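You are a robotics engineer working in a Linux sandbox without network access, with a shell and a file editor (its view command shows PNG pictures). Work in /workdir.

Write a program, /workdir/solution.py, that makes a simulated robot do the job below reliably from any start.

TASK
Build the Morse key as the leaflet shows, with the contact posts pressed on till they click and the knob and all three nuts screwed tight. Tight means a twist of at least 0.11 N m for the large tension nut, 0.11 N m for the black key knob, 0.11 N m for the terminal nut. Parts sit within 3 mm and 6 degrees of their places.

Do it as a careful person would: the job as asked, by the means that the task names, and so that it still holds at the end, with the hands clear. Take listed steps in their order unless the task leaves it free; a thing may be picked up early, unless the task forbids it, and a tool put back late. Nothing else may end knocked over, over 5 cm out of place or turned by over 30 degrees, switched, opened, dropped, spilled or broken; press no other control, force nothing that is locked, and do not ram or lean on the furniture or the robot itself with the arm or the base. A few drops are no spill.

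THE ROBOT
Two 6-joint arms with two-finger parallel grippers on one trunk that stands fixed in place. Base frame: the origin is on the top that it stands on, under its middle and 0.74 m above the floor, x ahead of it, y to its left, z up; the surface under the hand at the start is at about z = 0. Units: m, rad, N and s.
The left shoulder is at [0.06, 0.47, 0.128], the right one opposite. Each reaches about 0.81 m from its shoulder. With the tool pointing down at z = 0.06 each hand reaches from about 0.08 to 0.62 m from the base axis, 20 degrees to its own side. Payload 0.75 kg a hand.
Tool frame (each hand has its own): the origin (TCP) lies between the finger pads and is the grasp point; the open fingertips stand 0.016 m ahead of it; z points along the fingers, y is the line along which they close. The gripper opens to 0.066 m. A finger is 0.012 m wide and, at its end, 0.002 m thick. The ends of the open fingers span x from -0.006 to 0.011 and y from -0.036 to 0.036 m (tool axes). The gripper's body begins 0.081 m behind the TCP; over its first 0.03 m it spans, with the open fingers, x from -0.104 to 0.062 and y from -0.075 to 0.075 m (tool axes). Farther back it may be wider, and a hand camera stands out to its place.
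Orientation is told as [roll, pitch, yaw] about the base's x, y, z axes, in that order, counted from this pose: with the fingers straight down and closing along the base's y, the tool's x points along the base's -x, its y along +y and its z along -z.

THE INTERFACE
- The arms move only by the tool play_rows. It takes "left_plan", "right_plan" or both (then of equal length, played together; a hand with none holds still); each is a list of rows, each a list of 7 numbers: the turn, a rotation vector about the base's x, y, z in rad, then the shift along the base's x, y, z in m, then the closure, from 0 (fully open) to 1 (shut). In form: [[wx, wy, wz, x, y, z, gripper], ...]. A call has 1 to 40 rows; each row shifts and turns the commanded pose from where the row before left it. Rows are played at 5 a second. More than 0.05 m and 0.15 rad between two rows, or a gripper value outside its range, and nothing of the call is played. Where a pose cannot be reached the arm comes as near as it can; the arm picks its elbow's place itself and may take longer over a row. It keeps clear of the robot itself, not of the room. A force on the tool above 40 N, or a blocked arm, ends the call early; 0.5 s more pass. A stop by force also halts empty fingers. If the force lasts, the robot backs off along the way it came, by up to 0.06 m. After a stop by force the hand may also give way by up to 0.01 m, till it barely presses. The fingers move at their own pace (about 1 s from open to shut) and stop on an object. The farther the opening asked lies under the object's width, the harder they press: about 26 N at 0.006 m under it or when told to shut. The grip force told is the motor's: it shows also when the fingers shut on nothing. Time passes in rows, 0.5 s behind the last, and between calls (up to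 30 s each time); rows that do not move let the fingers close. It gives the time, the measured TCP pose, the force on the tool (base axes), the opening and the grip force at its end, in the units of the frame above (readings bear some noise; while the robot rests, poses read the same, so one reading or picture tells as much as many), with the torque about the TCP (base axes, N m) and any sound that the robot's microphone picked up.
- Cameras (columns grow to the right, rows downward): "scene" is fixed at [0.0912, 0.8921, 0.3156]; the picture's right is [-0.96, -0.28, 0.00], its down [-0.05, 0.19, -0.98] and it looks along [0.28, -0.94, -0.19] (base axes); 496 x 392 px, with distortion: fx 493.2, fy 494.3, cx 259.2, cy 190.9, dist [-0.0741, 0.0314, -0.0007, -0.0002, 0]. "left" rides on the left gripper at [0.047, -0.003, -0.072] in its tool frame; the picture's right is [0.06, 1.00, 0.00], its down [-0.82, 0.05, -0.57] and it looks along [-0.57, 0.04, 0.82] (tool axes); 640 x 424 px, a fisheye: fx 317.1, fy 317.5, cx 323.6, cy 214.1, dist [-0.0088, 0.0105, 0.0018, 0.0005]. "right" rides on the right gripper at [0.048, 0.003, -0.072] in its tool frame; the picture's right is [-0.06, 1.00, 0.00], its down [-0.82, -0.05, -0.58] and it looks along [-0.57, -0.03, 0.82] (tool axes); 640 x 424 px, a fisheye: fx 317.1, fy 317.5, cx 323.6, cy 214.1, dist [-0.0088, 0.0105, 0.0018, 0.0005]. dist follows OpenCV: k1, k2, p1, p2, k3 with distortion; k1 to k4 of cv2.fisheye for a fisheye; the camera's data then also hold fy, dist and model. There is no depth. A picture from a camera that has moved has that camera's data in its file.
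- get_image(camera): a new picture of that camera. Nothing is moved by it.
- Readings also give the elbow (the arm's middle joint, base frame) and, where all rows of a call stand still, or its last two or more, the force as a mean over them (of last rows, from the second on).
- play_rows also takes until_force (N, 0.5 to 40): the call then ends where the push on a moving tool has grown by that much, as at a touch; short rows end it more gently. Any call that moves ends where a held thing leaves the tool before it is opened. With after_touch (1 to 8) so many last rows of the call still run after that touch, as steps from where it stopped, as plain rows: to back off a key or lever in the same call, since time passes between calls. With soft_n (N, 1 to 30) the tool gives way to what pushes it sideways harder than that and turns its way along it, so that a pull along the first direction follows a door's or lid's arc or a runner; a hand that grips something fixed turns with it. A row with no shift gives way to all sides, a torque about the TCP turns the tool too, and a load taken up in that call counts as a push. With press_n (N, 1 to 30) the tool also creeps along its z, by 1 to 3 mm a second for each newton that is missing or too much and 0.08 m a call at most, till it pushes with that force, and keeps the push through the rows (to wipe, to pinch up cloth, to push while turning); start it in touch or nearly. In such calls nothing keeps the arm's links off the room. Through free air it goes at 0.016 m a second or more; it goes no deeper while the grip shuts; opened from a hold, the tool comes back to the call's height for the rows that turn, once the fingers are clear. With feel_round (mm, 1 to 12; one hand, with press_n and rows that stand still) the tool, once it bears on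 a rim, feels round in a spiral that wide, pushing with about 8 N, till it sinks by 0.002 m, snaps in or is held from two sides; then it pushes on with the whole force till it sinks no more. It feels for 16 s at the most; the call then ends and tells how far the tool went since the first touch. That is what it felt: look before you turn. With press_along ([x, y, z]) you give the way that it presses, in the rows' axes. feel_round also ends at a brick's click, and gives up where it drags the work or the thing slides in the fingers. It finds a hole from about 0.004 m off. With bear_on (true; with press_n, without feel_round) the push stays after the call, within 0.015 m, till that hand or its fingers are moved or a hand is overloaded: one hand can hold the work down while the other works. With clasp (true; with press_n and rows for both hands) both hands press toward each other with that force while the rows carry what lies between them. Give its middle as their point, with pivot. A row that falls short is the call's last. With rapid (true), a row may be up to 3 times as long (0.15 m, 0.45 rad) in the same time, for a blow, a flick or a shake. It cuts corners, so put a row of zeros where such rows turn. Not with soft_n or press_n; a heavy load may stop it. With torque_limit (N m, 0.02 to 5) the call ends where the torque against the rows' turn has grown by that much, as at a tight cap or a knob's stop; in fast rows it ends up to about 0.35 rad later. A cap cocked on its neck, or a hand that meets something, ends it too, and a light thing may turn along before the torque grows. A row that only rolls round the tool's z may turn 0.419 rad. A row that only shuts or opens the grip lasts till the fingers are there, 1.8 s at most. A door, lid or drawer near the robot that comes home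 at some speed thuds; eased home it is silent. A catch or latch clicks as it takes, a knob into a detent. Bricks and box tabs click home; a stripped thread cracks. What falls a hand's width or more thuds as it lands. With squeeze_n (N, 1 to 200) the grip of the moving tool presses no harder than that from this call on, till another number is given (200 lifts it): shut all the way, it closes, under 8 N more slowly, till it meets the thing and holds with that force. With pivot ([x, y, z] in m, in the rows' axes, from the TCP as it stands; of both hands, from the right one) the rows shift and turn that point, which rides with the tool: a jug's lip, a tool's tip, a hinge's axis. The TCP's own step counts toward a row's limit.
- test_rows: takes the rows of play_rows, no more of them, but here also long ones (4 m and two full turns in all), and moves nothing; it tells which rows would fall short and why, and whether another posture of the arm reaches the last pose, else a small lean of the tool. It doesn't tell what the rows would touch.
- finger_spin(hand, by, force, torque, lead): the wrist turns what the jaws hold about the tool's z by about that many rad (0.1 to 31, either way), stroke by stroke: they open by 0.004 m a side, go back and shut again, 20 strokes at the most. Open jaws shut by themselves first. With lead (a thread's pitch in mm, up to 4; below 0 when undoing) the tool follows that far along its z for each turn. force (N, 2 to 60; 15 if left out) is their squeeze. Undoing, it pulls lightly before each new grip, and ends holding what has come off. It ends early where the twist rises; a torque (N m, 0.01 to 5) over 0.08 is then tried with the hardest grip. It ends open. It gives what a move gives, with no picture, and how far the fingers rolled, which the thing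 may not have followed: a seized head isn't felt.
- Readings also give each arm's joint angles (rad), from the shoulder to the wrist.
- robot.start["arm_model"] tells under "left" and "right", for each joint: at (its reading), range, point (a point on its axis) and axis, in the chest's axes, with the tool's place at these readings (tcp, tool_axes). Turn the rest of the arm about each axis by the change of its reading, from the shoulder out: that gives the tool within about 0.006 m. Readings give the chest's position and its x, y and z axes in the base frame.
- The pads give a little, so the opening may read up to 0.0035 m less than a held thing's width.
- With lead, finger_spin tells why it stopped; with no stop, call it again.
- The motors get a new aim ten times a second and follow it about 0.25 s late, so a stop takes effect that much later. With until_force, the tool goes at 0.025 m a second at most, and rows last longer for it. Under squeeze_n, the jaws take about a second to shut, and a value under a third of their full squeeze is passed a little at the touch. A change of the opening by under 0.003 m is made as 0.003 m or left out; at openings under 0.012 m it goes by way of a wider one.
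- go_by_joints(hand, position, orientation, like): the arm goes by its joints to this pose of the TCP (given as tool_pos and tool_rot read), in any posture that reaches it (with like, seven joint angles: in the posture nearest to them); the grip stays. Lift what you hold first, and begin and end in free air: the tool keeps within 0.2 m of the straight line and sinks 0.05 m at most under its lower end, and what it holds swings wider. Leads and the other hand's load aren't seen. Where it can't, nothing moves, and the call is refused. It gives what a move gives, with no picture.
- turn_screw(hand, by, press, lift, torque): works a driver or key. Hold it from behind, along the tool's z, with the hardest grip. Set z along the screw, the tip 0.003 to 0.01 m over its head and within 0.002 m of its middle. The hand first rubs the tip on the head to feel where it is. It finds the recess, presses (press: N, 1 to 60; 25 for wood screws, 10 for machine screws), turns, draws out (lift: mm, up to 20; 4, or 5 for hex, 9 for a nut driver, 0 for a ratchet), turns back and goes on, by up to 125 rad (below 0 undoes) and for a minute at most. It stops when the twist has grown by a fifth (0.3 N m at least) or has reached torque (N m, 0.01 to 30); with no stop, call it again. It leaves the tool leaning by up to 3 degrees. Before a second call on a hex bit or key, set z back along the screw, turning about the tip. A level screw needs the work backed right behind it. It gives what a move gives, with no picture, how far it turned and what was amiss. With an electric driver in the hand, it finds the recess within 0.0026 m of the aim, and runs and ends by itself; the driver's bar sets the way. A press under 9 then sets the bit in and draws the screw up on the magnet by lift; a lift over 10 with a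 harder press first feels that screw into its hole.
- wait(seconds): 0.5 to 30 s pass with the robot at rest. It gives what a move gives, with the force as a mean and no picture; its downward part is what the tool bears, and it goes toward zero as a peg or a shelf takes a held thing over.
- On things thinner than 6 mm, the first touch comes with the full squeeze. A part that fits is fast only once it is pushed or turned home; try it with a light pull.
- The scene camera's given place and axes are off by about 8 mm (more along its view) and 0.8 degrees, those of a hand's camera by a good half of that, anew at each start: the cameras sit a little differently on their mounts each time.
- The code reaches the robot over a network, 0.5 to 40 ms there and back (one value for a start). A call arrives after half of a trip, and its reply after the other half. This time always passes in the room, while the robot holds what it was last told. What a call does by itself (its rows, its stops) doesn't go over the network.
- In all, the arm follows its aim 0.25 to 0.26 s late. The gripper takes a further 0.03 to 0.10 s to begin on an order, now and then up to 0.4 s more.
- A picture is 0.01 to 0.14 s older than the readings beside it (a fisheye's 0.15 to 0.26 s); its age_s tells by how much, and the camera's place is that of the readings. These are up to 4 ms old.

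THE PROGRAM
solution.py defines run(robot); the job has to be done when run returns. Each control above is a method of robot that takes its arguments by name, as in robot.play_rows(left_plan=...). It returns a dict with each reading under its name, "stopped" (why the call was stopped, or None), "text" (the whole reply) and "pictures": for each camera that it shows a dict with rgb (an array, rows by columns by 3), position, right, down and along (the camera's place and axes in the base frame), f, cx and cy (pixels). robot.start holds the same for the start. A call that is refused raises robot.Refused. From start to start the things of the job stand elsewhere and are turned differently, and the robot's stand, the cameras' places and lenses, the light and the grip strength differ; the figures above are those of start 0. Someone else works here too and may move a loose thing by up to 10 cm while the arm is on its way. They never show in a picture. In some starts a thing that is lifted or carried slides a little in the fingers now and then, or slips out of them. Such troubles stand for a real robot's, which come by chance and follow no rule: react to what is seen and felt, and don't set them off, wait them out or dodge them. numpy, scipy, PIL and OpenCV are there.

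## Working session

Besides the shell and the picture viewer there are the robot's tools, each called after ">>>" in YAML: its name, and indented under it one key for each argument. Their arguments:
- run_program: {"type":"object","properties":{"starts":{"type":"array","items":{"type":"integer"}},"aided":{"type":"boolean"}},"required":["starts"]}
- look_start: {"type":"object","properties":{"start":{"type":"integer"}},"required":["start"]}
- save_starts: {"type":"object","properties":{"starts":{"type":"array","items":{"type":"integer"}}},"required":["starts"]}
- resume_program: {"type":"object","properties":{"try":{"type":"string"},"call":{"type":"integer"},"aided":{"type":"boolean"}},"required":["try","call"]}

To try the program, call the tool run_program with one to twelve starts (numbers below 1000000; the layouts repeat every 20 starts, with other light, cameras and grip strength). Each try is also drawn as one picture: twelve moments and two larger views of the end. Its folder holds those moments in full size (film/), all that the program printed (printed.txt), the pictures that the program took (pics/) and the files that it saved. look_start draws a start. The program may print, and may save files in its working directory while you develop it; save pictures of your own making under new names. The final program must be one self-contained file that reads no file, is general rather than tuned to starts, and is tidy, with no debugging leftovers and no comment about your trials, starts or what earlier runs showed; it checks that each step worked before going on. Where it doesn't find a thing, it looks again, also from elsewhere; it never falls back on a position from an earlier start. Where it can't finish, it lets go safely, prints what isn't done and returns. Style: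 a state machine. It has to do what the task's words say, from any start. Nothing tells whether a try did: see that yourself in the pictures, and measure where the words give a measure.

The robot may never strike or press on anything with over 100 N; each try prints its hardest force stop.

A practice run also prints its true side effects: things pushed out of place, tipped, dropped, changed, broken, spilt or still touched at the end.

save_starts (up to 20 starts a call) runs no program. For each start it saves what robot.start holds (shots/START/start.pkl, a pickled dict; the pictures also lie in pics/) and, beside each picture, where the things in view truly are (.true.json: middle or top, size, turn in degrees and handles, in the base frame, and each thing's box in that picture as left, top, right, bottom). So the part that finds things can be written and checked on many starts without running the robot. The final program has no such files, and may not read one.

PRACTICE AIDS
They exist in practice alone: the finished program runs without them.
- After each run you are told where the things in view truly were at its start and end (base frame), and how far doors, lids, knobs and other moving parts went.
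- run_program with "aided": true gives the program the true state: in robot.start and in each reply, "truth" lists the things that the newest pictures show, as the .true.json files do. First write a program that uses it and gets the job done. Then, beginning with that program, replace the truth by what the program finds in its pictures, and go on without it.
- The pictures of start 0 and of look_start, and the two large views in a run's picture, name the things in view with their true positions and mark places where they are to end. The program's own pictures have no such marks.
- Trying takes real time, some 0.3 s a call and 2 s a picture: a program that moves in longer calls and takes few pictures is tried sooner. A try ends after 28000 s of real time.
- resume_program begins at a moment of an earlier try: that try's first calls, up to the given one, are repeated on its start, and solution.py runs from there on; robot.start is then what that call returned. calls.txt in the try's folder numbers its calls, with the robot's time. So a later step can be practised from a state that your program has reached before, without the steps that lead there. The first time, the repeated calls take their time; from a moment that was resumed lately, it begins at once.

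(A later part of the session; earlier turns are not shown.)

```bash
cd /workdir; cat dev/screws.py; python dev/screws.py runs/023_start*/trace.txt | cut -c1-200
```

```text
"""screws.py trace...: twists per stroke in hundredths."""
import sys,re
for fn in sys.argv[1:]:
    out=[];cur=None
    for l in open(fn):
        m=re.match(r'(SCREW|TIGHTEN|CHECK|INSERT) (nut|tnut|knob)',l)
        if m:
            if m[1]=='INSERT':
                if cur!=m[2] or out[-1].endswith('CHECK'): out.append('\n  '+m[2]+':')
                cur=m[2]; out.append('i')
            else: out.append({'SCREW':'|','TIGHTEN':' T','CHECK':' CHECK'}[m[1]])
        m=re.match(r'   roll (\S+) tw (\S+) gap (\S+) .* at (\S+) lag',l)
        if m: last=m[4]; out.append('%d '%round(float(m[2])*100) if float(m[2])<.115 else '%d@%s '%(round(float(m[2])*100),m[4]))
        if 'SETBACK' in l and cur: out.append('!')
    print(fn.split('/')[1],''.join(out))
023_start21 
  nut:i!i CHECK|-1 |-3 |2 |3 |4 |4 -4 0 1 3 4 7 6 |4 3 0 1 2 4 5 4 9 8 24@6.06  T7  T22@6.19  T4  T7  T7 |18@6.45  T20@6.52  T6  T23@6.65  T11  T8  CHECK!!!!!!!!!i!i CHECK|3 |4 |-1 |8 |1 |-4 -1 -2 5 6
  tnut:i CHECK|5 |3 |1 |0 |6 |2 1 0 3 6 12@5.21  T9  T5 |5 10 -1 1 0 0 0 -3 2 12@6.00  T22@6.06  T29@6.13  CHECK
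  knob:i CHECK|-4 |6 |3 |3 |2 |6 3 1 4 8 -1 5 1 |-2 -1 1 4 8 -3 3 1 2 10  T15@6.06  T36@6.13  CHECK
023_start22 
  tnut:i!i CHECK|4 |6 |9 |4 |5 |1 5 8 0 4 5 5 -2 |4 6 2 0 1 0 1 1 11 16@6.00  T20@6.06  T26@6.13  T26@6.19  CHECK
  knob:i CHECK|1 |1 |8 |8 |5 |1 1 0 1 5 9  T11  T4 |8  T7  T5 |13@5.60  T4  T10 |5 3 4 6 17@6.06  T27@6.13  T40@6.19  CHECK!
  nut:i CHECK|9 |-1 |6 |1 |10 |0 7 2 10 12@5.15 6 4 6 |6 8 12@5.54 6 5 2 2 -1 5 12@6.00 16@6.06  T13@6.13  T9 |9 17@6.32  T16@6.39  T7 |8 14@6.58  T20@6.65  T4 |4 22@6.84  T18@6.91  T3 |9 19@7.10  T13
  nut:i!i CHECK|2 |4 |2 |4 |9 |1 4 2 1 1 1 5 5 |3 7 5 2 5 4 7 3 6 19@6.00  T2  T16@6.13 |14@6.19  T10  T12@6.32  T20@6.39  T0  T10 |12@6.58  T7  T15@6.71  T21@6.78  T5  T10  T29@6.97  CHECK
023_start23 
  nut:i CHECK|5 |8 |7 |6 |3 |7 4 1 8 12@5.15 8 6 9 |3 7 2 1 4 1 10 4 1 9 22@6.06  T28@6.13  T6  T23@6.26  T24@6.32  T28@6.39  CHECK
  nut:i!i CHECK|-2 |2 |5 |0 |1 ! CHECK|4 4 1 0 2 5 6 6 |4 7 1 4 4 5 6 1 3 0 2 1 6 4 |8 5 1 6 9 16@6.63  T22@6.69  T21@6.76  T6  T27@6.89  T7  CHECK
  tnut:i CHECK|2 |5 |6 |4 |6 |2 0 -2 3 -3 4 3 5 |6 9 0 5 1 2 2 4 6 8 19@6.06  T28@6.13  T31@6.19  CHECK
  knob:i CHECK|3 |6 |4 |7 |3 |1 0 -2 5 6 0 8 7 |5 6 9 8 8 1 4 0 3 11 24@6.06  T40@6.13  T31@6.19  CHECK
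023_start24 
  nut:i!i CHECK|4 |0 |6 |0 |0 |2 6 3 6 -2 6 1 3 |4 6 10 9 7 6 9 1 5 24@6.00  T14@6.06  T26@6.13  T14@6.19  T21@6.26  T20@6.32  CHECK
  nut:i CHECK|4 |2 |4 |3 |0 |3 3 0 8 2 4 -1 1 |3 9 3 6 4 6 1 4 3 9 25@6.06  T16@6.13  T25@6.19  T19@6.26  T14@6.32  T17@6.39  CHECK
  tnut:i CHECK|2 |4 |2 |3 |5 |-2 5 8 2 -3 2 8 7 |8 8 6 3 0 4 -2 2 5 14@6.00  T22@6.06  T34@6.13  CHECK
  knob:i!i!i CHECK|4 |1 |4 |8 |2 |1 4 5 0 -1 7 2 4 |4 3 9 0 1 0 1 5 -4 7 20@6.06  T32@6.13  T54@6.19  CHECK
023_start25 
  nut:i CHECK|5 |6 |9 |-2 |1 |5 2 -2 -2 6 4 9 10 |5 9 10 9 -1 7 3 2 2 13@6.00  T32@6.06  T19@6.13  CHECK
  nut:i CHECK|10 |3 |1 |2 |7 |2 4 -1 0 10  T2  T5 |3 1 3 1 10  T2  T1 |4 4 0 9 18@6.06  T11  T24@6.19  T14@6.26  T16@6.32  T! CHECK|24@6.39  T11  T16@6.52  T34@6.58  T4  T19@6.71  CHECK
  tnut:i CHECK|7 |10 |4 |8 |-3 |7 5 3 2 2 0 5 12@5.34  T2  T6 |6 -1 -3 3 5 4 1 10 11 27@6.13  T31@6.19  T45@6.26  CHECK
  knob:i CHECK|4 |10 |5 |-3 |5 |10 6 6 1 7 10 8 5 |5 10 4 5 1 2 -2 1 7 4 32@6.06  T42@6.13  T52@6.19  CHECK
023_start26 
023_start27 
  nut:i!i CHECK|! CHECK|1 |3 |2 |6 |8 |! CHECK|5 5 6 6 7 6 2 5 |8 7 6 6 3 -1 3 6 11 22@6.00  T11  T24@6.13  T2 |23@6.26  T16@6.32  T32@6.39  T15@6.45  T17@6.52  T24@6.58  CHECK
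  nut:i!i CHECK|3 |4 |6 |2 |8 |1 2 6 7 7 8 5 8 |7 7 9 3 5 3 8 6 6 12@6.00 30@6.06  T12@6.13  T22@6.19  T7  T10 |14@6.39  T26@6.45  T7  T20@6.58  T24@6.65  T7  CHECK
  tnut:i!i CHECK|2 |1 |3 |7 |5 |-1 0 3 1 1 1 -5 3 |5 10  T5  T4 |6 5 9 8 5 12@6.00  T17@6.06  T4  T35@6.19  T35@6.26  CHECK
  knob:i CHECK|5 |4 |4 |8 |6 |0 5 3 5 1 7 2 9 |6 4 9 4 2 -3 5 10 8 14@6.00  T24@6.06  T46@6.13  CHECK
023_start28 
  nut:i CHECK|1 |2 |4 |5 |2 |5 3 4 3 4 1 5 7 |8 3 4 5 4 4 2 2 6 7 21@6.06  T13@6.13  T27@6.19  T10  T9  T15@6.39  T13@6.45  T14@6.52  CHECK!i CHECK|4 |0 |3 |5 |4 |2 3 4 3 0 1 9 2 |9 8 7 4 2 3 2 1 2 6 
  tnut:i CHECK|7 |9 |8 |6 |5 |1 4 7 9 10 8 9 3 |5 5 9 5 4 8 5 4 10 10 17@6.06  T28@6.13  T33@6.19  CHECK
  knob:i CHECK|2 |2 |3 |1 |4 |3 1 6 4 4 3 8 3 |8 9 3 3 2 9 3 3 1 2 8 33@6.13  T43@6.19  T36@6.26  CHECK
023_start29 
  nut:i CHECK|-2 |1 |9  T2  T6 |1 |1 |6 11  T3  T6 |-1 2 7 4 9  T3  T2 |1 2 6 2 1 3 9 -1 17@6.13  T16@6.19  T14@6.26  T15@6.32  T23@6.39  T17@6.45  CHECK
  nut:i!i!i CHECK|0 |2 |0 |3 |3 |1 -1 3 9  T3  T9 |3 6 5 6 3 1 5 4 6 2 7 8 10  T7  T15@6.19  T15@6.26  T19@6.32  T18@6.39  CHECK
  tnut:i CHECK|7 |3 |7 |2 |4 |5 -1 3 -3 0 5 -2 5 |11  T11  T7 |5 9 8 12@5.80  T6  T10 |13@6.00  T16@6.06  T27@6.13  T-2  T31@6.26  T3 |16@6.39  T30@6.45  T4  T15@6.58  T23@6.65  T12@6.71  CHECK
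  knob:i CHECK|6 |4 |9 |4 |4 |4 7 9 4 8 10 10 6 |12@5.41 7 7 6 10 2 1 0 2 9 19@6.06  T27@6.13  T42@6.19  CHECK
023_start30 
  nut:i CHECK|7 |3 |2 |5 |! CHECK|3 |4 8 5 11  T2  T5 |3 4 2 0 1 3 7 8 0 4 11  T26@6.00  T15@6.06  T! CHECK|12@6.13  T25@6.19  T! CHECK|13@6.26  T20@6.32  T! CHECK|11  T! CHECK|13@6.45  T16@6.52  T13@
  nut:i!i CHECK|5 |7 |6 |3 |2 |1 2 3 8 4 9 2 4 |8 3 3 8 1 3 2 3 2 10 28@6.06  T-1  T31@6.19  T1  T7  T5 |! CHECK|21@6.45  T30@6.52  T13@6.58  T20@6.65  T23@6.71  T6  CHECK!!
  tnut:i CHECK|5 |5 |3 |5 |5 |-1 1 1 4 -3 7 1 3 |3 6 5 1 8 3 0 -1 7 6 15@6.06  T31@6.13  T42@6.19  CHECK
  knob:i!i!i!i!i CHECK|5 |3 |5 |6 |5 |2 3 5 2 6 0 7 0 |2 5 6 3 4 2 1 -2 2 6 14@6.06  T35@6.13  T49@6.19  CHECK
023_start31 
  nut:i!i!i CHECK|2 |8 |2 |6 |-1 |0 5 2 2 3 -4 2 9 |2 10  T-2  T4 |11  T4  T5 |4 6 4 12@6.06  T18@6.13  T28@6.19  CHECK
  nut:i CHECK|4 |5 |6 |9 |4 |5 4 -1 2 1 -1 4 2 |5 7 6 6 4 5 7 -3 -4 6 7 25@6.13  T7  T27@6.26  T31@6.32  T32@6.39  CHECK!
  tnut:i!i CHECK|1 |8 |3 |4 |5 |2 -2 14@5.02  T3  T6 |12@5.21  T6  T6 |8 7 3 3 3 5 9 1 8 15@6.00  T20@6.06  T29@6.13  CHECK
  knob:i CHECK|3 |7 |7 |2 |6 |1 0 -1 3 5 5 7 5 |6 7 4 4 -2 2 1 -4 3 11  T33@6.06  T53@6.13  CHECK
023_start32 
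  nut:i CHECK|6 |2 |4 |0 |8 |5 1 6 -1 4 2 3 1 |5 4 8 3 7 5 3 0 13@5.93  T35@6.00  T14@6.06  CHECK
  nut:i!i!i!i!i!i!i CHECK|6 |6 |3 |-1 |7 |1 1 2 5 5 4 6 4 |6 5 10 8 6 2 1 -1 13@5.93  T29@6.00  T13@6.06  T27@6.13  T14@6.19  T18@6.26  CHECK!
  tnut:i!i!i CHECK|-1 |7 |3 |6 |2 |0 0 -2 8 4 -1 7 1 |7 8 10  T12@5.60  T4 |6 7 4 7 9 11 23@6.12  T42@6.19  T32@6.25  CHECK
  knob:i CHECK|6 |2 |3 |-1 |3 |10 0 2 4 7 6 8 6 |0 6 8 7 7 1 0 4 7 5 12@6.06  T23@6.12  T39@6.19  CHECK
```

```bash
cd /workdir && ls src dev && cat solution.py && wc -l src/* && cat src/l_job.py
```

```text
dev:
__pycache__
bundle.py
cal.py
calls.py
command.py
devlib.py
digest.py
ed.py
ends.py
exp.py
flips.py
harness.py
heldz.py
inserts.py
joints.py
kin0.py
kinfit.py
lib.py
mock.py
moves.py
names.py
percept.py
plans.py
replay.py
reviews.py
screws.py
show.py
sn.py
view.py
views.py
why.py

src:
a_basics.py
b_shapes.py
c_vision.py
d_arm.py
e_kit.py
f_hand.py
g_scene.py
h_parts.py
i_room.py
j_plan.py
k_bench.py
l_job.py
import sys; sys.path.insert(0,'/workdir/dev')
from harness import *
def run(robot):
    main(robot,order={21:[4,6],22:[0,1,2,3,8,9,10,11,12]}.get(number()))
   111 src/a_basics.py
   103 src/b_shapes.py
   156 src/c_vision.py
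    66 src/d_arm.py
   122 src/e_kit.py
   317 src/f_hand.py
    60 src/g_scene.py
   261 src/h_parts.py
   111 src/i_room.py
   187 src/j_plan.py
   159 src/k_bench.py
   460 src/l_job.py
  2113 total
# --------------------------------------------------------------------------
# The job
# --------------------------------------------------------------------------

SIDES = {"left": 1, "right": -1}
OVERVIEWS = [(0.27, 0.22, 0.28), (0.22, 0.18, 0.34), (0.33, 0.2, 0.24)]
# Where each hand surveys its half of the board: x, y, yaw and the fingers' opening.
SURVEY = [(-0.13, 0.17, 0, OPEN), (-0.01, 0.17, 0, 0.04), (0.11, 0.17, 0, OPEN),
          (0, 0.07, -1.57, 0.02), (0, 0.19, -1.57, OPEN), (0, 0.31, -1.57, OPEN)]
SURVEY_SHIFTS = [(0, 0, 0.15), (0.02, 0.05, 0.13), (-0.02, -0.04, 0.17)]
MOST_SETBACKS, MOST_PASSES = 14, 14
TRIES_ASIDE = np.array([0 * X, 0 * X, X, -X, Y, -Y]) * 1.2 * MM
FINGERTIPS, SCREWING_PADS = np.array([3.2, 0, 16]) * MM, np.array([2, 0, 12.5]) * MM
ON_SEAT = np.array([1.5 * DEG, 1.5 * DEG, 2 * DEG, 0.7 * MM, 0.7 * MM, 1.5 * MM])
ON_THREAD = np.array([0.5 * DEG, 0.5 * DEG, 0.5 * DEG, MM, MM, 0.3 * MM])
ADVANCE, STROKE, PIECE, FREE_MARGIN = 0.8 * MM / math.tau, 2.8, 0.41, 7.0
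TIGHT, SEATED = 0.11, 0.07


class State(enum.Enum):
    (LOCATE, SURVEY, CHOOSE, INSPECT, PLAN, PICK, CARRY, SET_DOWN, INSERT, CHECK, PRESS, APPROACH, SCREW, TIGHTEN,
     FINISH, GIVE_UP, END) = range(17)


class Job:
    """The state machine: each state is a method that returns the next state."""

    def __init__(self, robot):
        self.robot, self.calibration = robot, Calibration()
        self.hands = [Hand(robot, side, self.calibration) for side in SIDES]
        self.bench = Bench(self.calibration, self.hands)
        self.random = np.random.default_rng(0)
        self.state, self.surveys, self.overviews = State.LOCATE, 0, []
        self.hand = self.spot = self.move = self.held = self.trouble = None
        self.begin_step()

    def advance(self):
        if self.setbacks > MOST_SETBACKS and self.held is None:
            self.state = State.GIVE_UP
        self.state = getattr(self, self.state.name.lower())()

    def begin_step(self):
        self.setbacks = self.passes = self.misses = 0
        self.height, self.tight = None, False
        self.turned, self.free_twists, self.twists = 0.0, [], []
        for hand in self.hands:
            hand.clicked = False

    @property
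    def done(self):
        return len(self.bench.fitted)

    @property
    def step(self):
        return STEPS[self.done]

    @property
    def kind(self):
        return self.step.kind

    def wanted(self):
        return [step.kind for step in STEPS[self.done:]]

    def on_pin(self):
        """The pose of the part once it has been put on its pin."""
        return shifted(self.bench.seat(self.step), Z * self.height)

    def goal(self):
        """Where the part in hand is to go."""
        return self.bench.seat(self.step) @ self.move.goal if self.move.purpose == FIT else self.move.goal

    def clicked(self):
        return any(hand.clicked for hand in self.hands)

    def planner(self):
        return Planner(self.hands, self.bench.terrain(self.spot), self.kind, self.bench.seat(self.step), self.step.rise)

    def setback(self, trouble, state):
        self.trouble, self.setbacks = f"the {self.kind.name} {trouble}", self.setbacks + 1
        return state

    def note_part(self, T):
        """Keep in mind where the part now is; with None, that it lies nowhere."""
        self.bench.spots = [spot for spot in self.bench.spots if spot is not self.spot]
        self.spot = None if T is None else Spot.of_part(self.kind, T)
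        self.bench.spots += [self.spot] if self.spot else []

    def park(self, hand):
        place = self.calibration.robot() @ pose((0.27, SIDES[hand.side] * 0.42, 0.2), tool_axes())
        if norm(hand.tool[:3, 3] - place[:3, 3]) > 0.03:
            travel(hand, place, self.bench.terrain())

    def use(self, hand):
        """Work with this hand from now on; the other gets out of the way."""
        if hand is not self.hand:
            self.park(self.hands[1 - self.hands.index(hand)])
        self.hand = hand
        return hand

    def hover(self, point, gap, rolls):
        """Bring the hand that reaches a point best upright over it, with its last joint at the roomiest of these rolls."""
        terrain, options = self.bench.terrain(self.spot), []
        for hand in self.hands:
            tools = np.array([upright_tool(hand, point, roll) for roll in rolls]) @ pose(-PADS)
            costs = hand.strain(tools) + terrain.crowding(tools, *hand_points(gap)) + (hand is not self.hand)
            options.append((costs.min(), hand, tools[costs.argmin()]))
        _, hand, tool = min(options, key=lambda option: option[0])
        self.use(hand).aim_gap(gap)
        travel(hand, shifted(tool, Z * 0.016), self.bench.terrain())
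        return hand

    def look_at(self, centre, wish, distance, hands):
        terrain = self.bench.terrain()
        hand, tool = outlook(hands, terrain, centre, wish, distance, self.hand)
        self.use(hand).aim_gap(OPEN)
        travel(hand, tool, terrain)
        return self.bench.study(hand.picture())

    def follow_lever(self, view, part):
        if self.kind in (PLATE, KNOB):
            self.bench.follow_lever(view, [(self.kind.shape, part)])

    def look_at_held(self):
        """Measure the part in the fingers and its seat from one picture; tells whether the part was made out."""
        view = self.hand.picture()
        support, held = self.hand.fit_held(view, self.kind, self.held)
        if support > 0.33:
            self.held = held
        self.bench.study(view, [(self.kind.shape, self.hand.tool @ self.held)])
        if self.move.purpose == FIT:
            self.follow_lever(view, self.hand.tool @ self.held)
        return support > 0.33

    def let_go(self, clearance=0.0):
        """Open the fingers and draw them back over the part and over what it sits on."""
        self.hand.relax()
        self.hand.grip(self.move.width + NARROW)
        self.held = None
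        self.hand.back_off(max(0.025, clearance))

    # ---- Finding things

    def locate(self):
        """Find the board from high above, and each camera's place on its hand."""
        x, y, z = OVERVIEWS[self.setbacks % len(OVERVIEWS)]
        self.calibration.begin((0, 0, 0))
        for hand in sorted(self.hands, key=lambda hand: SIDES[hand.side] * hand.told[1, 3]):
            travel(hand, pose((x, SIDES[hand.side] * y, z), tool_axes()), Terrain([]))
        self.overviews = [hand.picture() for hand in self.hands]
        for hand, view in zip(self.hands, self.overviews):
            hand.fit_mount([view])
            view.camera = hand.tool @ hand.mount
            hand.mask_fingers(view)
        self.calibration.begin(locate_board(self.overviews))
        if not all([register(view) for view in self.overviews]):
            return self.setback("has no place, as the board was not found", State.LOCATE)
        self.bench.furnish()
        return State.SURVEY

    def survey(self):
        """Look over the whole table and take stock of the loose parts."""
        dx, dy, height = SURVEY_SHIFTS[self.surveys % len(SURVEY_SHIFTS)]
        terrain, views = self.bench.terrain(), list(self.overviews)
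        for hand in sorted(self.hands, key=lambda hand: hand is not self.hand):
            side = SIDES[self.use(hand).side]
            for x, y, yaw, gap in SURVEY:
                hand.aim_gap(gap)
                travel(hand, pose((x + dx, side * (y + dy), height), tool_axes(side * yaw)), terrain)
                views.append(hand.picture())
            if self.overviews:
                hand.fit_mount([view for view in views if view.hand is hand], (12, 6, 3))
        for view in views:
            view.hand.mask_fingers(view)
        for view in views * (2 if self.overviews else 1):
            register(view, self.bench.mounted())
        if self.overviews:
            self.bench.leaflet = find_leaflet(views)
        for view in views:
            self.bench.paint(view)
        self.bench.stray = self.kind if self.surveys else None
        self.bench.take_stock(views, set(self.wanted()))
        self.surveys, self.overviews = self.surveys + 1, []
        return State.CHOOSE

    def choose(self):
        if self.done == len(STEPS):
            return State.FINISH
        found = [spot for spot in self.bench.assign(self.wanted()) if spot and spot.kind is self.kind]
        self.spot = max(found, key=lambda spot: (spot.inspected, spot.fits[self.kind][0]), default=None)
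        if self.spot is None:
            return self.setback("was not found", State.SURVEY if self.height is None else State.CHECK)
        return State.PLAN if self.spot.inspected else State.INSPECT

    def inspect(self):
        """Make sure what the chosen thing is and how it lies, from close by and from two sides."""
        spot, views = self.spot, []
        distance = 0.056 + 0.8 * max(0, self.kind.radius - 0.02)
        across = heading(spot.direction + (math.pi / 2 if self.kind is LEVER else 0.5 * self.setbacks))
        for way in (1, -1):
            views.append(self.look_at(spot.centre, way * across + 1.1 * Z, distance, [self.hand] if views else self.hands))
        if not self.bench.review(spot, views, set(self.wanted()), max(LEAST_SCORE, SURE_SCORE - 0.03 * self.setbacks)):
            self.note_part(None)
        return State.CHOOSE

    # ---- Moving a part

    def plan(self):
        self.passes += 1
        self.move = self.planner().plan(self.spot.pose, lambda count: self.random.exponential(0.7 * self.setbacks, count))
        if self.move.hand is None or self.passes > MOST_PASSES:
            self.spot.inspected = False
            return self.setback("could not be brought to its place", State.CHOOSE)
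        return State.PICK

    def pick(self):
        move, kind = self.move, self.kind
        hand = self.use(move.hand)
        hand.aim_gap(move.width + move.gap)
        self.spot.inspected = False
        if not travel(hand, backed_off(move.part @ move.hold, 0.03), self.bench.terrain()):
            return self.setback("could not be reached", State.CHOOSE)
        score, part = confirm(self.bench.study(hand.picture()), kind, move.part)
        if score < LEAST_SCORE:
            return self.setback("was not where it had been seen", State.CHOOSE)
        grasp = part @ move.hold
        hand.drive(hand.line(backed_off(grasp, 0.004), 0.009))
        if hand.settle(grasp, PADS, across=0.7 * MM, height=0.7 * MM, tilt=1.2 * DEG) < 3.5 * MM:
            hand.grip(0)
        if not hand.holds(move.width):
            hand.grip(move.width + move.gap)
            hand.back_off(0.03)
            return self.setback("could not be gripped", State.CHOOSE)
        self.held, self.height, self.misses = between_fingers(kind, inverse(hand.tool) @ part), None, 0
        self.note_part(None)
        hand.back_off(0.015)
        return State.CARRY

    def carry(self):
        """Bring the part over its goal; if it sits otherwise in the fingers than planned, plan anew."""
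        hand, move = self.hand, self.move
        over = shifted(self.goal() @ inverse(self.held), Z * (0.012 + self.step.rise * (move.purpose == FIT)))
        arrived = hand.holds(move.width) and travel(hand, over, self.bench.terrain(), apply(self.held, self.kind.points))
        if not hand.holds(move.width):
            self.held = None
            hand.back_off(0.02)
            return self.setback("slipped from the fingers", State.SURVEY)
        seen = self.look_at_held()
        change = step_between(pose(PADS), self.held @ move.hold @ pose(PADS))
        if move.purpose == FIT and not (seen and arrived):
            return self.reroute("could not be lined up over its pin", False)
        if (norm(change[:3]) > 7 * DEG or norm(change[3:]) > 0.004 or not arrived) and self.setbacks <= MOST_SETBACKS:
            return self.reroute("slid in the fingers", seen)
        return State.INSERT if move.purpose == FIT else State.SET_DOWN

    def reroute(self, trouble, may_fit):
        """Find another goal for the part in hand; if there is none, it goes back where it was."""
        move = self.move._replace(hold=inverse(self.held))
        self.move = self.planner().plan_on(move, may_fit)
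        if self.move.hand is None:
            self.move = move._replace(goal=move.part, purpose=LAY)
        return self.setback(trouble, State.CARRY)

    def set_down(self):
        hand, goal = self.hand, self.goal()
        tool = goal @ inverse(self.held)
        hand.drive(hand.line(shifted(tool, Z * 0.004), 0.005))
        hand.settle(shifted(tool, Z * 0.003), PADS, across=2 * MM, height=1.5 * MM, tilt=1.2 * DEG, tries=3)
        hand.lower(shifted(tool, -Z * MM), 0.002, 0.002)
        shift = (hand.tool @ self.held - goal)[:3, 3] * (1, 1, 0)
        self.let_go()
        self.note_part(shifted(goal, shift + Z * (BOARD_TOP - apply(goal, self.kind.shape.corners)[:, 2].min())))
        self.spot.inspected = self.move.purpose == STAND and not self.setbacks
        return State.CHOOSE

    # ---- Fitting a part

    def insert(self):
        """Set the part's hole over the pin's tip, enter it, and lower the part to its seat or to the thread."""
        hand, step = self.hand, self.step
        aside = hand.tool[:3, :3] @ TRIES_ASIDE[self.misses % len(TRIES_ASIDE)] * (1, 1, 0)
        tool_at = lambda height: shifted(self.goal() @ inverse(self.held), aside + Z * height)
        hand.drive(hand.line(tool_at(step.rise + 0.004), 0.005))
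        hand.settle(tool_at(step.rise + 0.003), self.held[:3, 3], across=MM, height=1.5 * MM, tries=3)
        self.look_at_held()
        hand.settle(tool_at(step.rise + 0.0025), self.held[:3, 3], height=1.2 * MM)
        hand.lower(tool_at(step.rise - 0.004), 0.002, 0.002)
        for radius in (0.003, 0.0045):
            if not hand.stopped and hand.above(tool_at(step.rise)) > -2 * MM:
                hand.stir(radius, 1.5 * MM)
        entered = hand.above(tool_at(step.rise)) < -2 * MM
        if entered:
            pace, sway = (MM, 4.5 * DEG) if self.kind is LEVER else (4 * MM, 0)
            hand.lower(tool_at(step.thread - 0.5 * MM), 0.006, pace, sway)
        self.calibration.doubt_base()
        if not entered and hand.holds(self.kind.width):
            self.misses += 1
            hand.drive(hand.line(tool_at(step.rise + 0.008), 0.005))
            self.look_at_held()
            if self.misses >= len(TRIES_ASIDE) or self.setbacks > MOST_SETBACKS:
                return self.reroute("did not go onto its pin", False)
            return self.setback("did not go onto its pin", State.INSERT)
        self.height, self.turned = step.thread, 0.0
        self.note_part(self.on_pin())
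        if self.kind is POST and hand.holds(POST.width):
            self.bear_down(tool_at(0), 0.012)
        self.let_go(step.rise - step.thread - self.kind.heights[0] + 0.016)
        return State.CHECK

    def sight(self, around):
        """The edges' support and the pose of the part on its pin, from one picture taken aslant."""
        kind, expected = self.kind, self.on_pin()
        across = expected[:3, 1] if kind is LEVER else unit((self.hand.tool @ self.hand.mount - expected)[:3, 3] * (1, 1, 0))
        wish = about(2, around) @ across + Z
        view = self.look_at(apply(expected, kind.middle), wish, 0.06 + 0.5 * kind.radius, self.hands if around else [self.hand])
        self.follow_lever(view, expected)
        seat = self.bench.seat(self.step)
        starts = [self.on_pin()] + [shifted(seat, Z * height) for height in np.arange(0, self.step.rise + 0.003, 0.003)]
        if kind is LEVER:
            starts += [seat @ pose(Z * 0.009, about(1, pitch * DEG)) for pitch in (-13, 13)]
        trials = [fit_part([view], kind, start, ON_SEAT, (7, 3), self.bench.mounted()) for start in starts]
        part, _, support = max(trials, key=lambda trial: trial[2] + 0.08 * (trial is trials[0]))
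        return support, part

    def check(self):
        """See how the part sits on its pin, in doubt from a second side too, and go on with what it still needs."""
        step, kind = self.step, self.kind
        self.note_part(self.on_pin())
        support, part = self.sight(0.9 * self.setbacks * (kind is not LEVER))
        if support < 0.5 or abs(part[2, 3] - self.on_pin()[2, 3]) > 2 * MM:
            support, part = max((support, part), self.sight(2.2), key=lambda sighting: sighting[0])
        if support < 0.4:
            self.note_part(None)
            return self.setback("was not seen on its pin", State.SURVEY)
        if abs(part[2, 3] - self.on_pin()[2, 3]) > 2 * MM:
            self.height, self.tight = max(0.0, part[2, 3] - self.bench.seat(step)[2, 3]), False
        self.note_part(part)
        if kind is POST and not self.clicked():
            return self.setback("did not click", State.PRESS)
        if step.thread and not self.tight:
            return State.APPROACH
        if self.height > 2.5 * MM:
            return self.setback("does not sit down on its seat", State.PLAN)
        self.note_part(None)
        self.bench.add_fitted(step, part)
        self.begin_step()
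        return State.CHOOSE

    def press(self):
        """Press the post home with the shut fingertips."""
        hand = self.hover(apply(self.on_pin(), Z * (POST.height + 0.003)), 0, (-2, -1, 0, 1, 2))
        self.bench.study(hand.picture())
        top = shifted(hand.tool, apply(self.on_pin(), Z * POST.height) - apply(hand.tool, FINGERTIPS))
        hand.drive(hand.line(shifted(top, Z * 0.007), 0.006))
        hand.settle(shifted(top, Z * 0.005), FINGERTIPS, height=1.5 * MM)
        hand.lower(top, pace=0.002)
        self.bear_down(top, 0.021)
        hand.relax()
        hand.back_off(0.025)
        return State.CHECK

    def bear_down(self, home, most):
        """Push ever harder and then stir a little, till the post clicks or the fingers slide off."""
        stir = np.diff([0 * X] + [0.003 * heading(k * math.pi / 3) for k in range(7)] + [0 * X], axis=0)
        for shift in [-Z * 0.003] * round(most / 0.003) + list(stir):
            if not (self.clicked() or self.hand.stopped or self.hand.above(home) < -0.003):
                self.hand.push(shift)
        self.calibration.doubt_base()

    # ---- Screwing

    def approach(self):
        self.hover(apply(self.on_pin(), Z * self.kind.heights[0]), self.kind.width + ROOMY, [-STROKE])
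        return State.SCREW

    def take_hold(self, roll):
        """Grip the threaded part with the wrist's last joint at roll and its axis on the part's."""
        hand, kind = self.hand, self.kind
        hand.roll(roll - hand.q[5])
        view = self.bench.study(hand.picture())
        self.follow_lever(view, self.on_pin())
        part, _, support = fit_part([view], kind, self.on_pin(), ON_THREAD, (10, 5, 3), self.bench.mounted())
        grip = apply(part if support > 0.35 else self.on_pin(), Z * kind.heights[0])
        tool = upright_tool(hand, grip, roll) @ pose(-SCREWING_PADS)
        if hand.settle(tool, SCREWING_PADS, across=0.6 * MM, tilt=1.2 * DEG) < 2.5 * MM:
            hand.grip(0)
        self.calibration.doubt_base()
        return hand.holds(kind.width, 1.9 * MM)

    def release(self):
        self.hand.grip(self.kind.width + ROOMY)
        self.hand.relax()

    def stop_screwing(self, trouble):
        self.release()
        self.hand.back_off(0.025)
        return self.setback(trouble, State.CHECK)

    def screw(self):
        """One stroke: at one go where the thread surely runs free, else in pieces, feeling for the seat."""
        hand, thread, seated = self.hand, self.step.thread, False
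        if self.turned > thread / ADVANCE + 3 * math.tau:
            self.turned -= 2 * math.tau
            return self.stop_screwing("did not come to its seat")
        if not self.take_hold(-STROKE):
            return self.stop_screwing("could not be gripped for screwing")
        if self.height > thread - ADVANCE * math.tau:
            hand.lower(shifted(hand.tool, -Z * (0.002 + max(0, self.height - thread))))
        while hand.q[5] < STROKE - 0.1 and not (seated or hand.stopped) and hand.holds(self.kind.width):
            by = min(STROKE - hand.q[5], max(PIECE, thread / ADVANCE - FREE_MARGIN - self.turned))
            hand.roll(by)
            self.turned += by
            self.height = max(0.0, min(self.height, thread) - ADVANCE * by)
            seated = len(self.free_twists) > 1 and hand.twist - np.median(self.free_twists) > SEATED
            if not seated:
                self.free_twists.append(hand.twist)
        if hand.stopped:
            return self.stop_screwing("jammed")
        self.release()
        self.twists = []
        return State.TIGHTEN if seated else State.SCREW

    def tighten(self):
        """One short, brisk stroke with a fresh grip, till the twist has surely been enough."""
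        hand = self.hand
        if not self.take_hold(min(hand.q[5], STROKE - PIECE)):
            return self.stop_screwing("could not be gripped for tightening")
        hand.roll(PIECE)
        self.turned += PIECE
        self.twists.append(hand.twist - np.median(self.free_twists))
        self.release()
        count, lately = len(self.twists), np.mean(self.twists[-3:])
        if count > 1 and lately < SEATED:
            return State.SCREW
        self.tight = (count > 1 and lately > TIGHT + 0.08) or (count > 4 and lately > TIGHT - 0.02)
        if self.tight:
            self.height = 0.0
            hand.back_off(0.025)
            return State.CHECK
        return State.TIGHTEN if count < 10 else self.stop_screwing("could not be made tight")

    # ---- Ending

    def finish(self):
        self.park(self.hand)
        print("The Morse key is built.")
        return State.END

    def give_up(self):
        """Draw the hands away, which hold nothing by now, and tell what is left."""
        print(f"Not done: {', '.join(kind.name for kind in self.wanted())} ({self.trouble}).")
        if self.hand is not None:
            self.hand.back_off(0.03)
            self.park(self.hand)
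        return State.END


def run(robot):
    job = Job(robot)
    while job.state is not State.END:
        job.advance()
```

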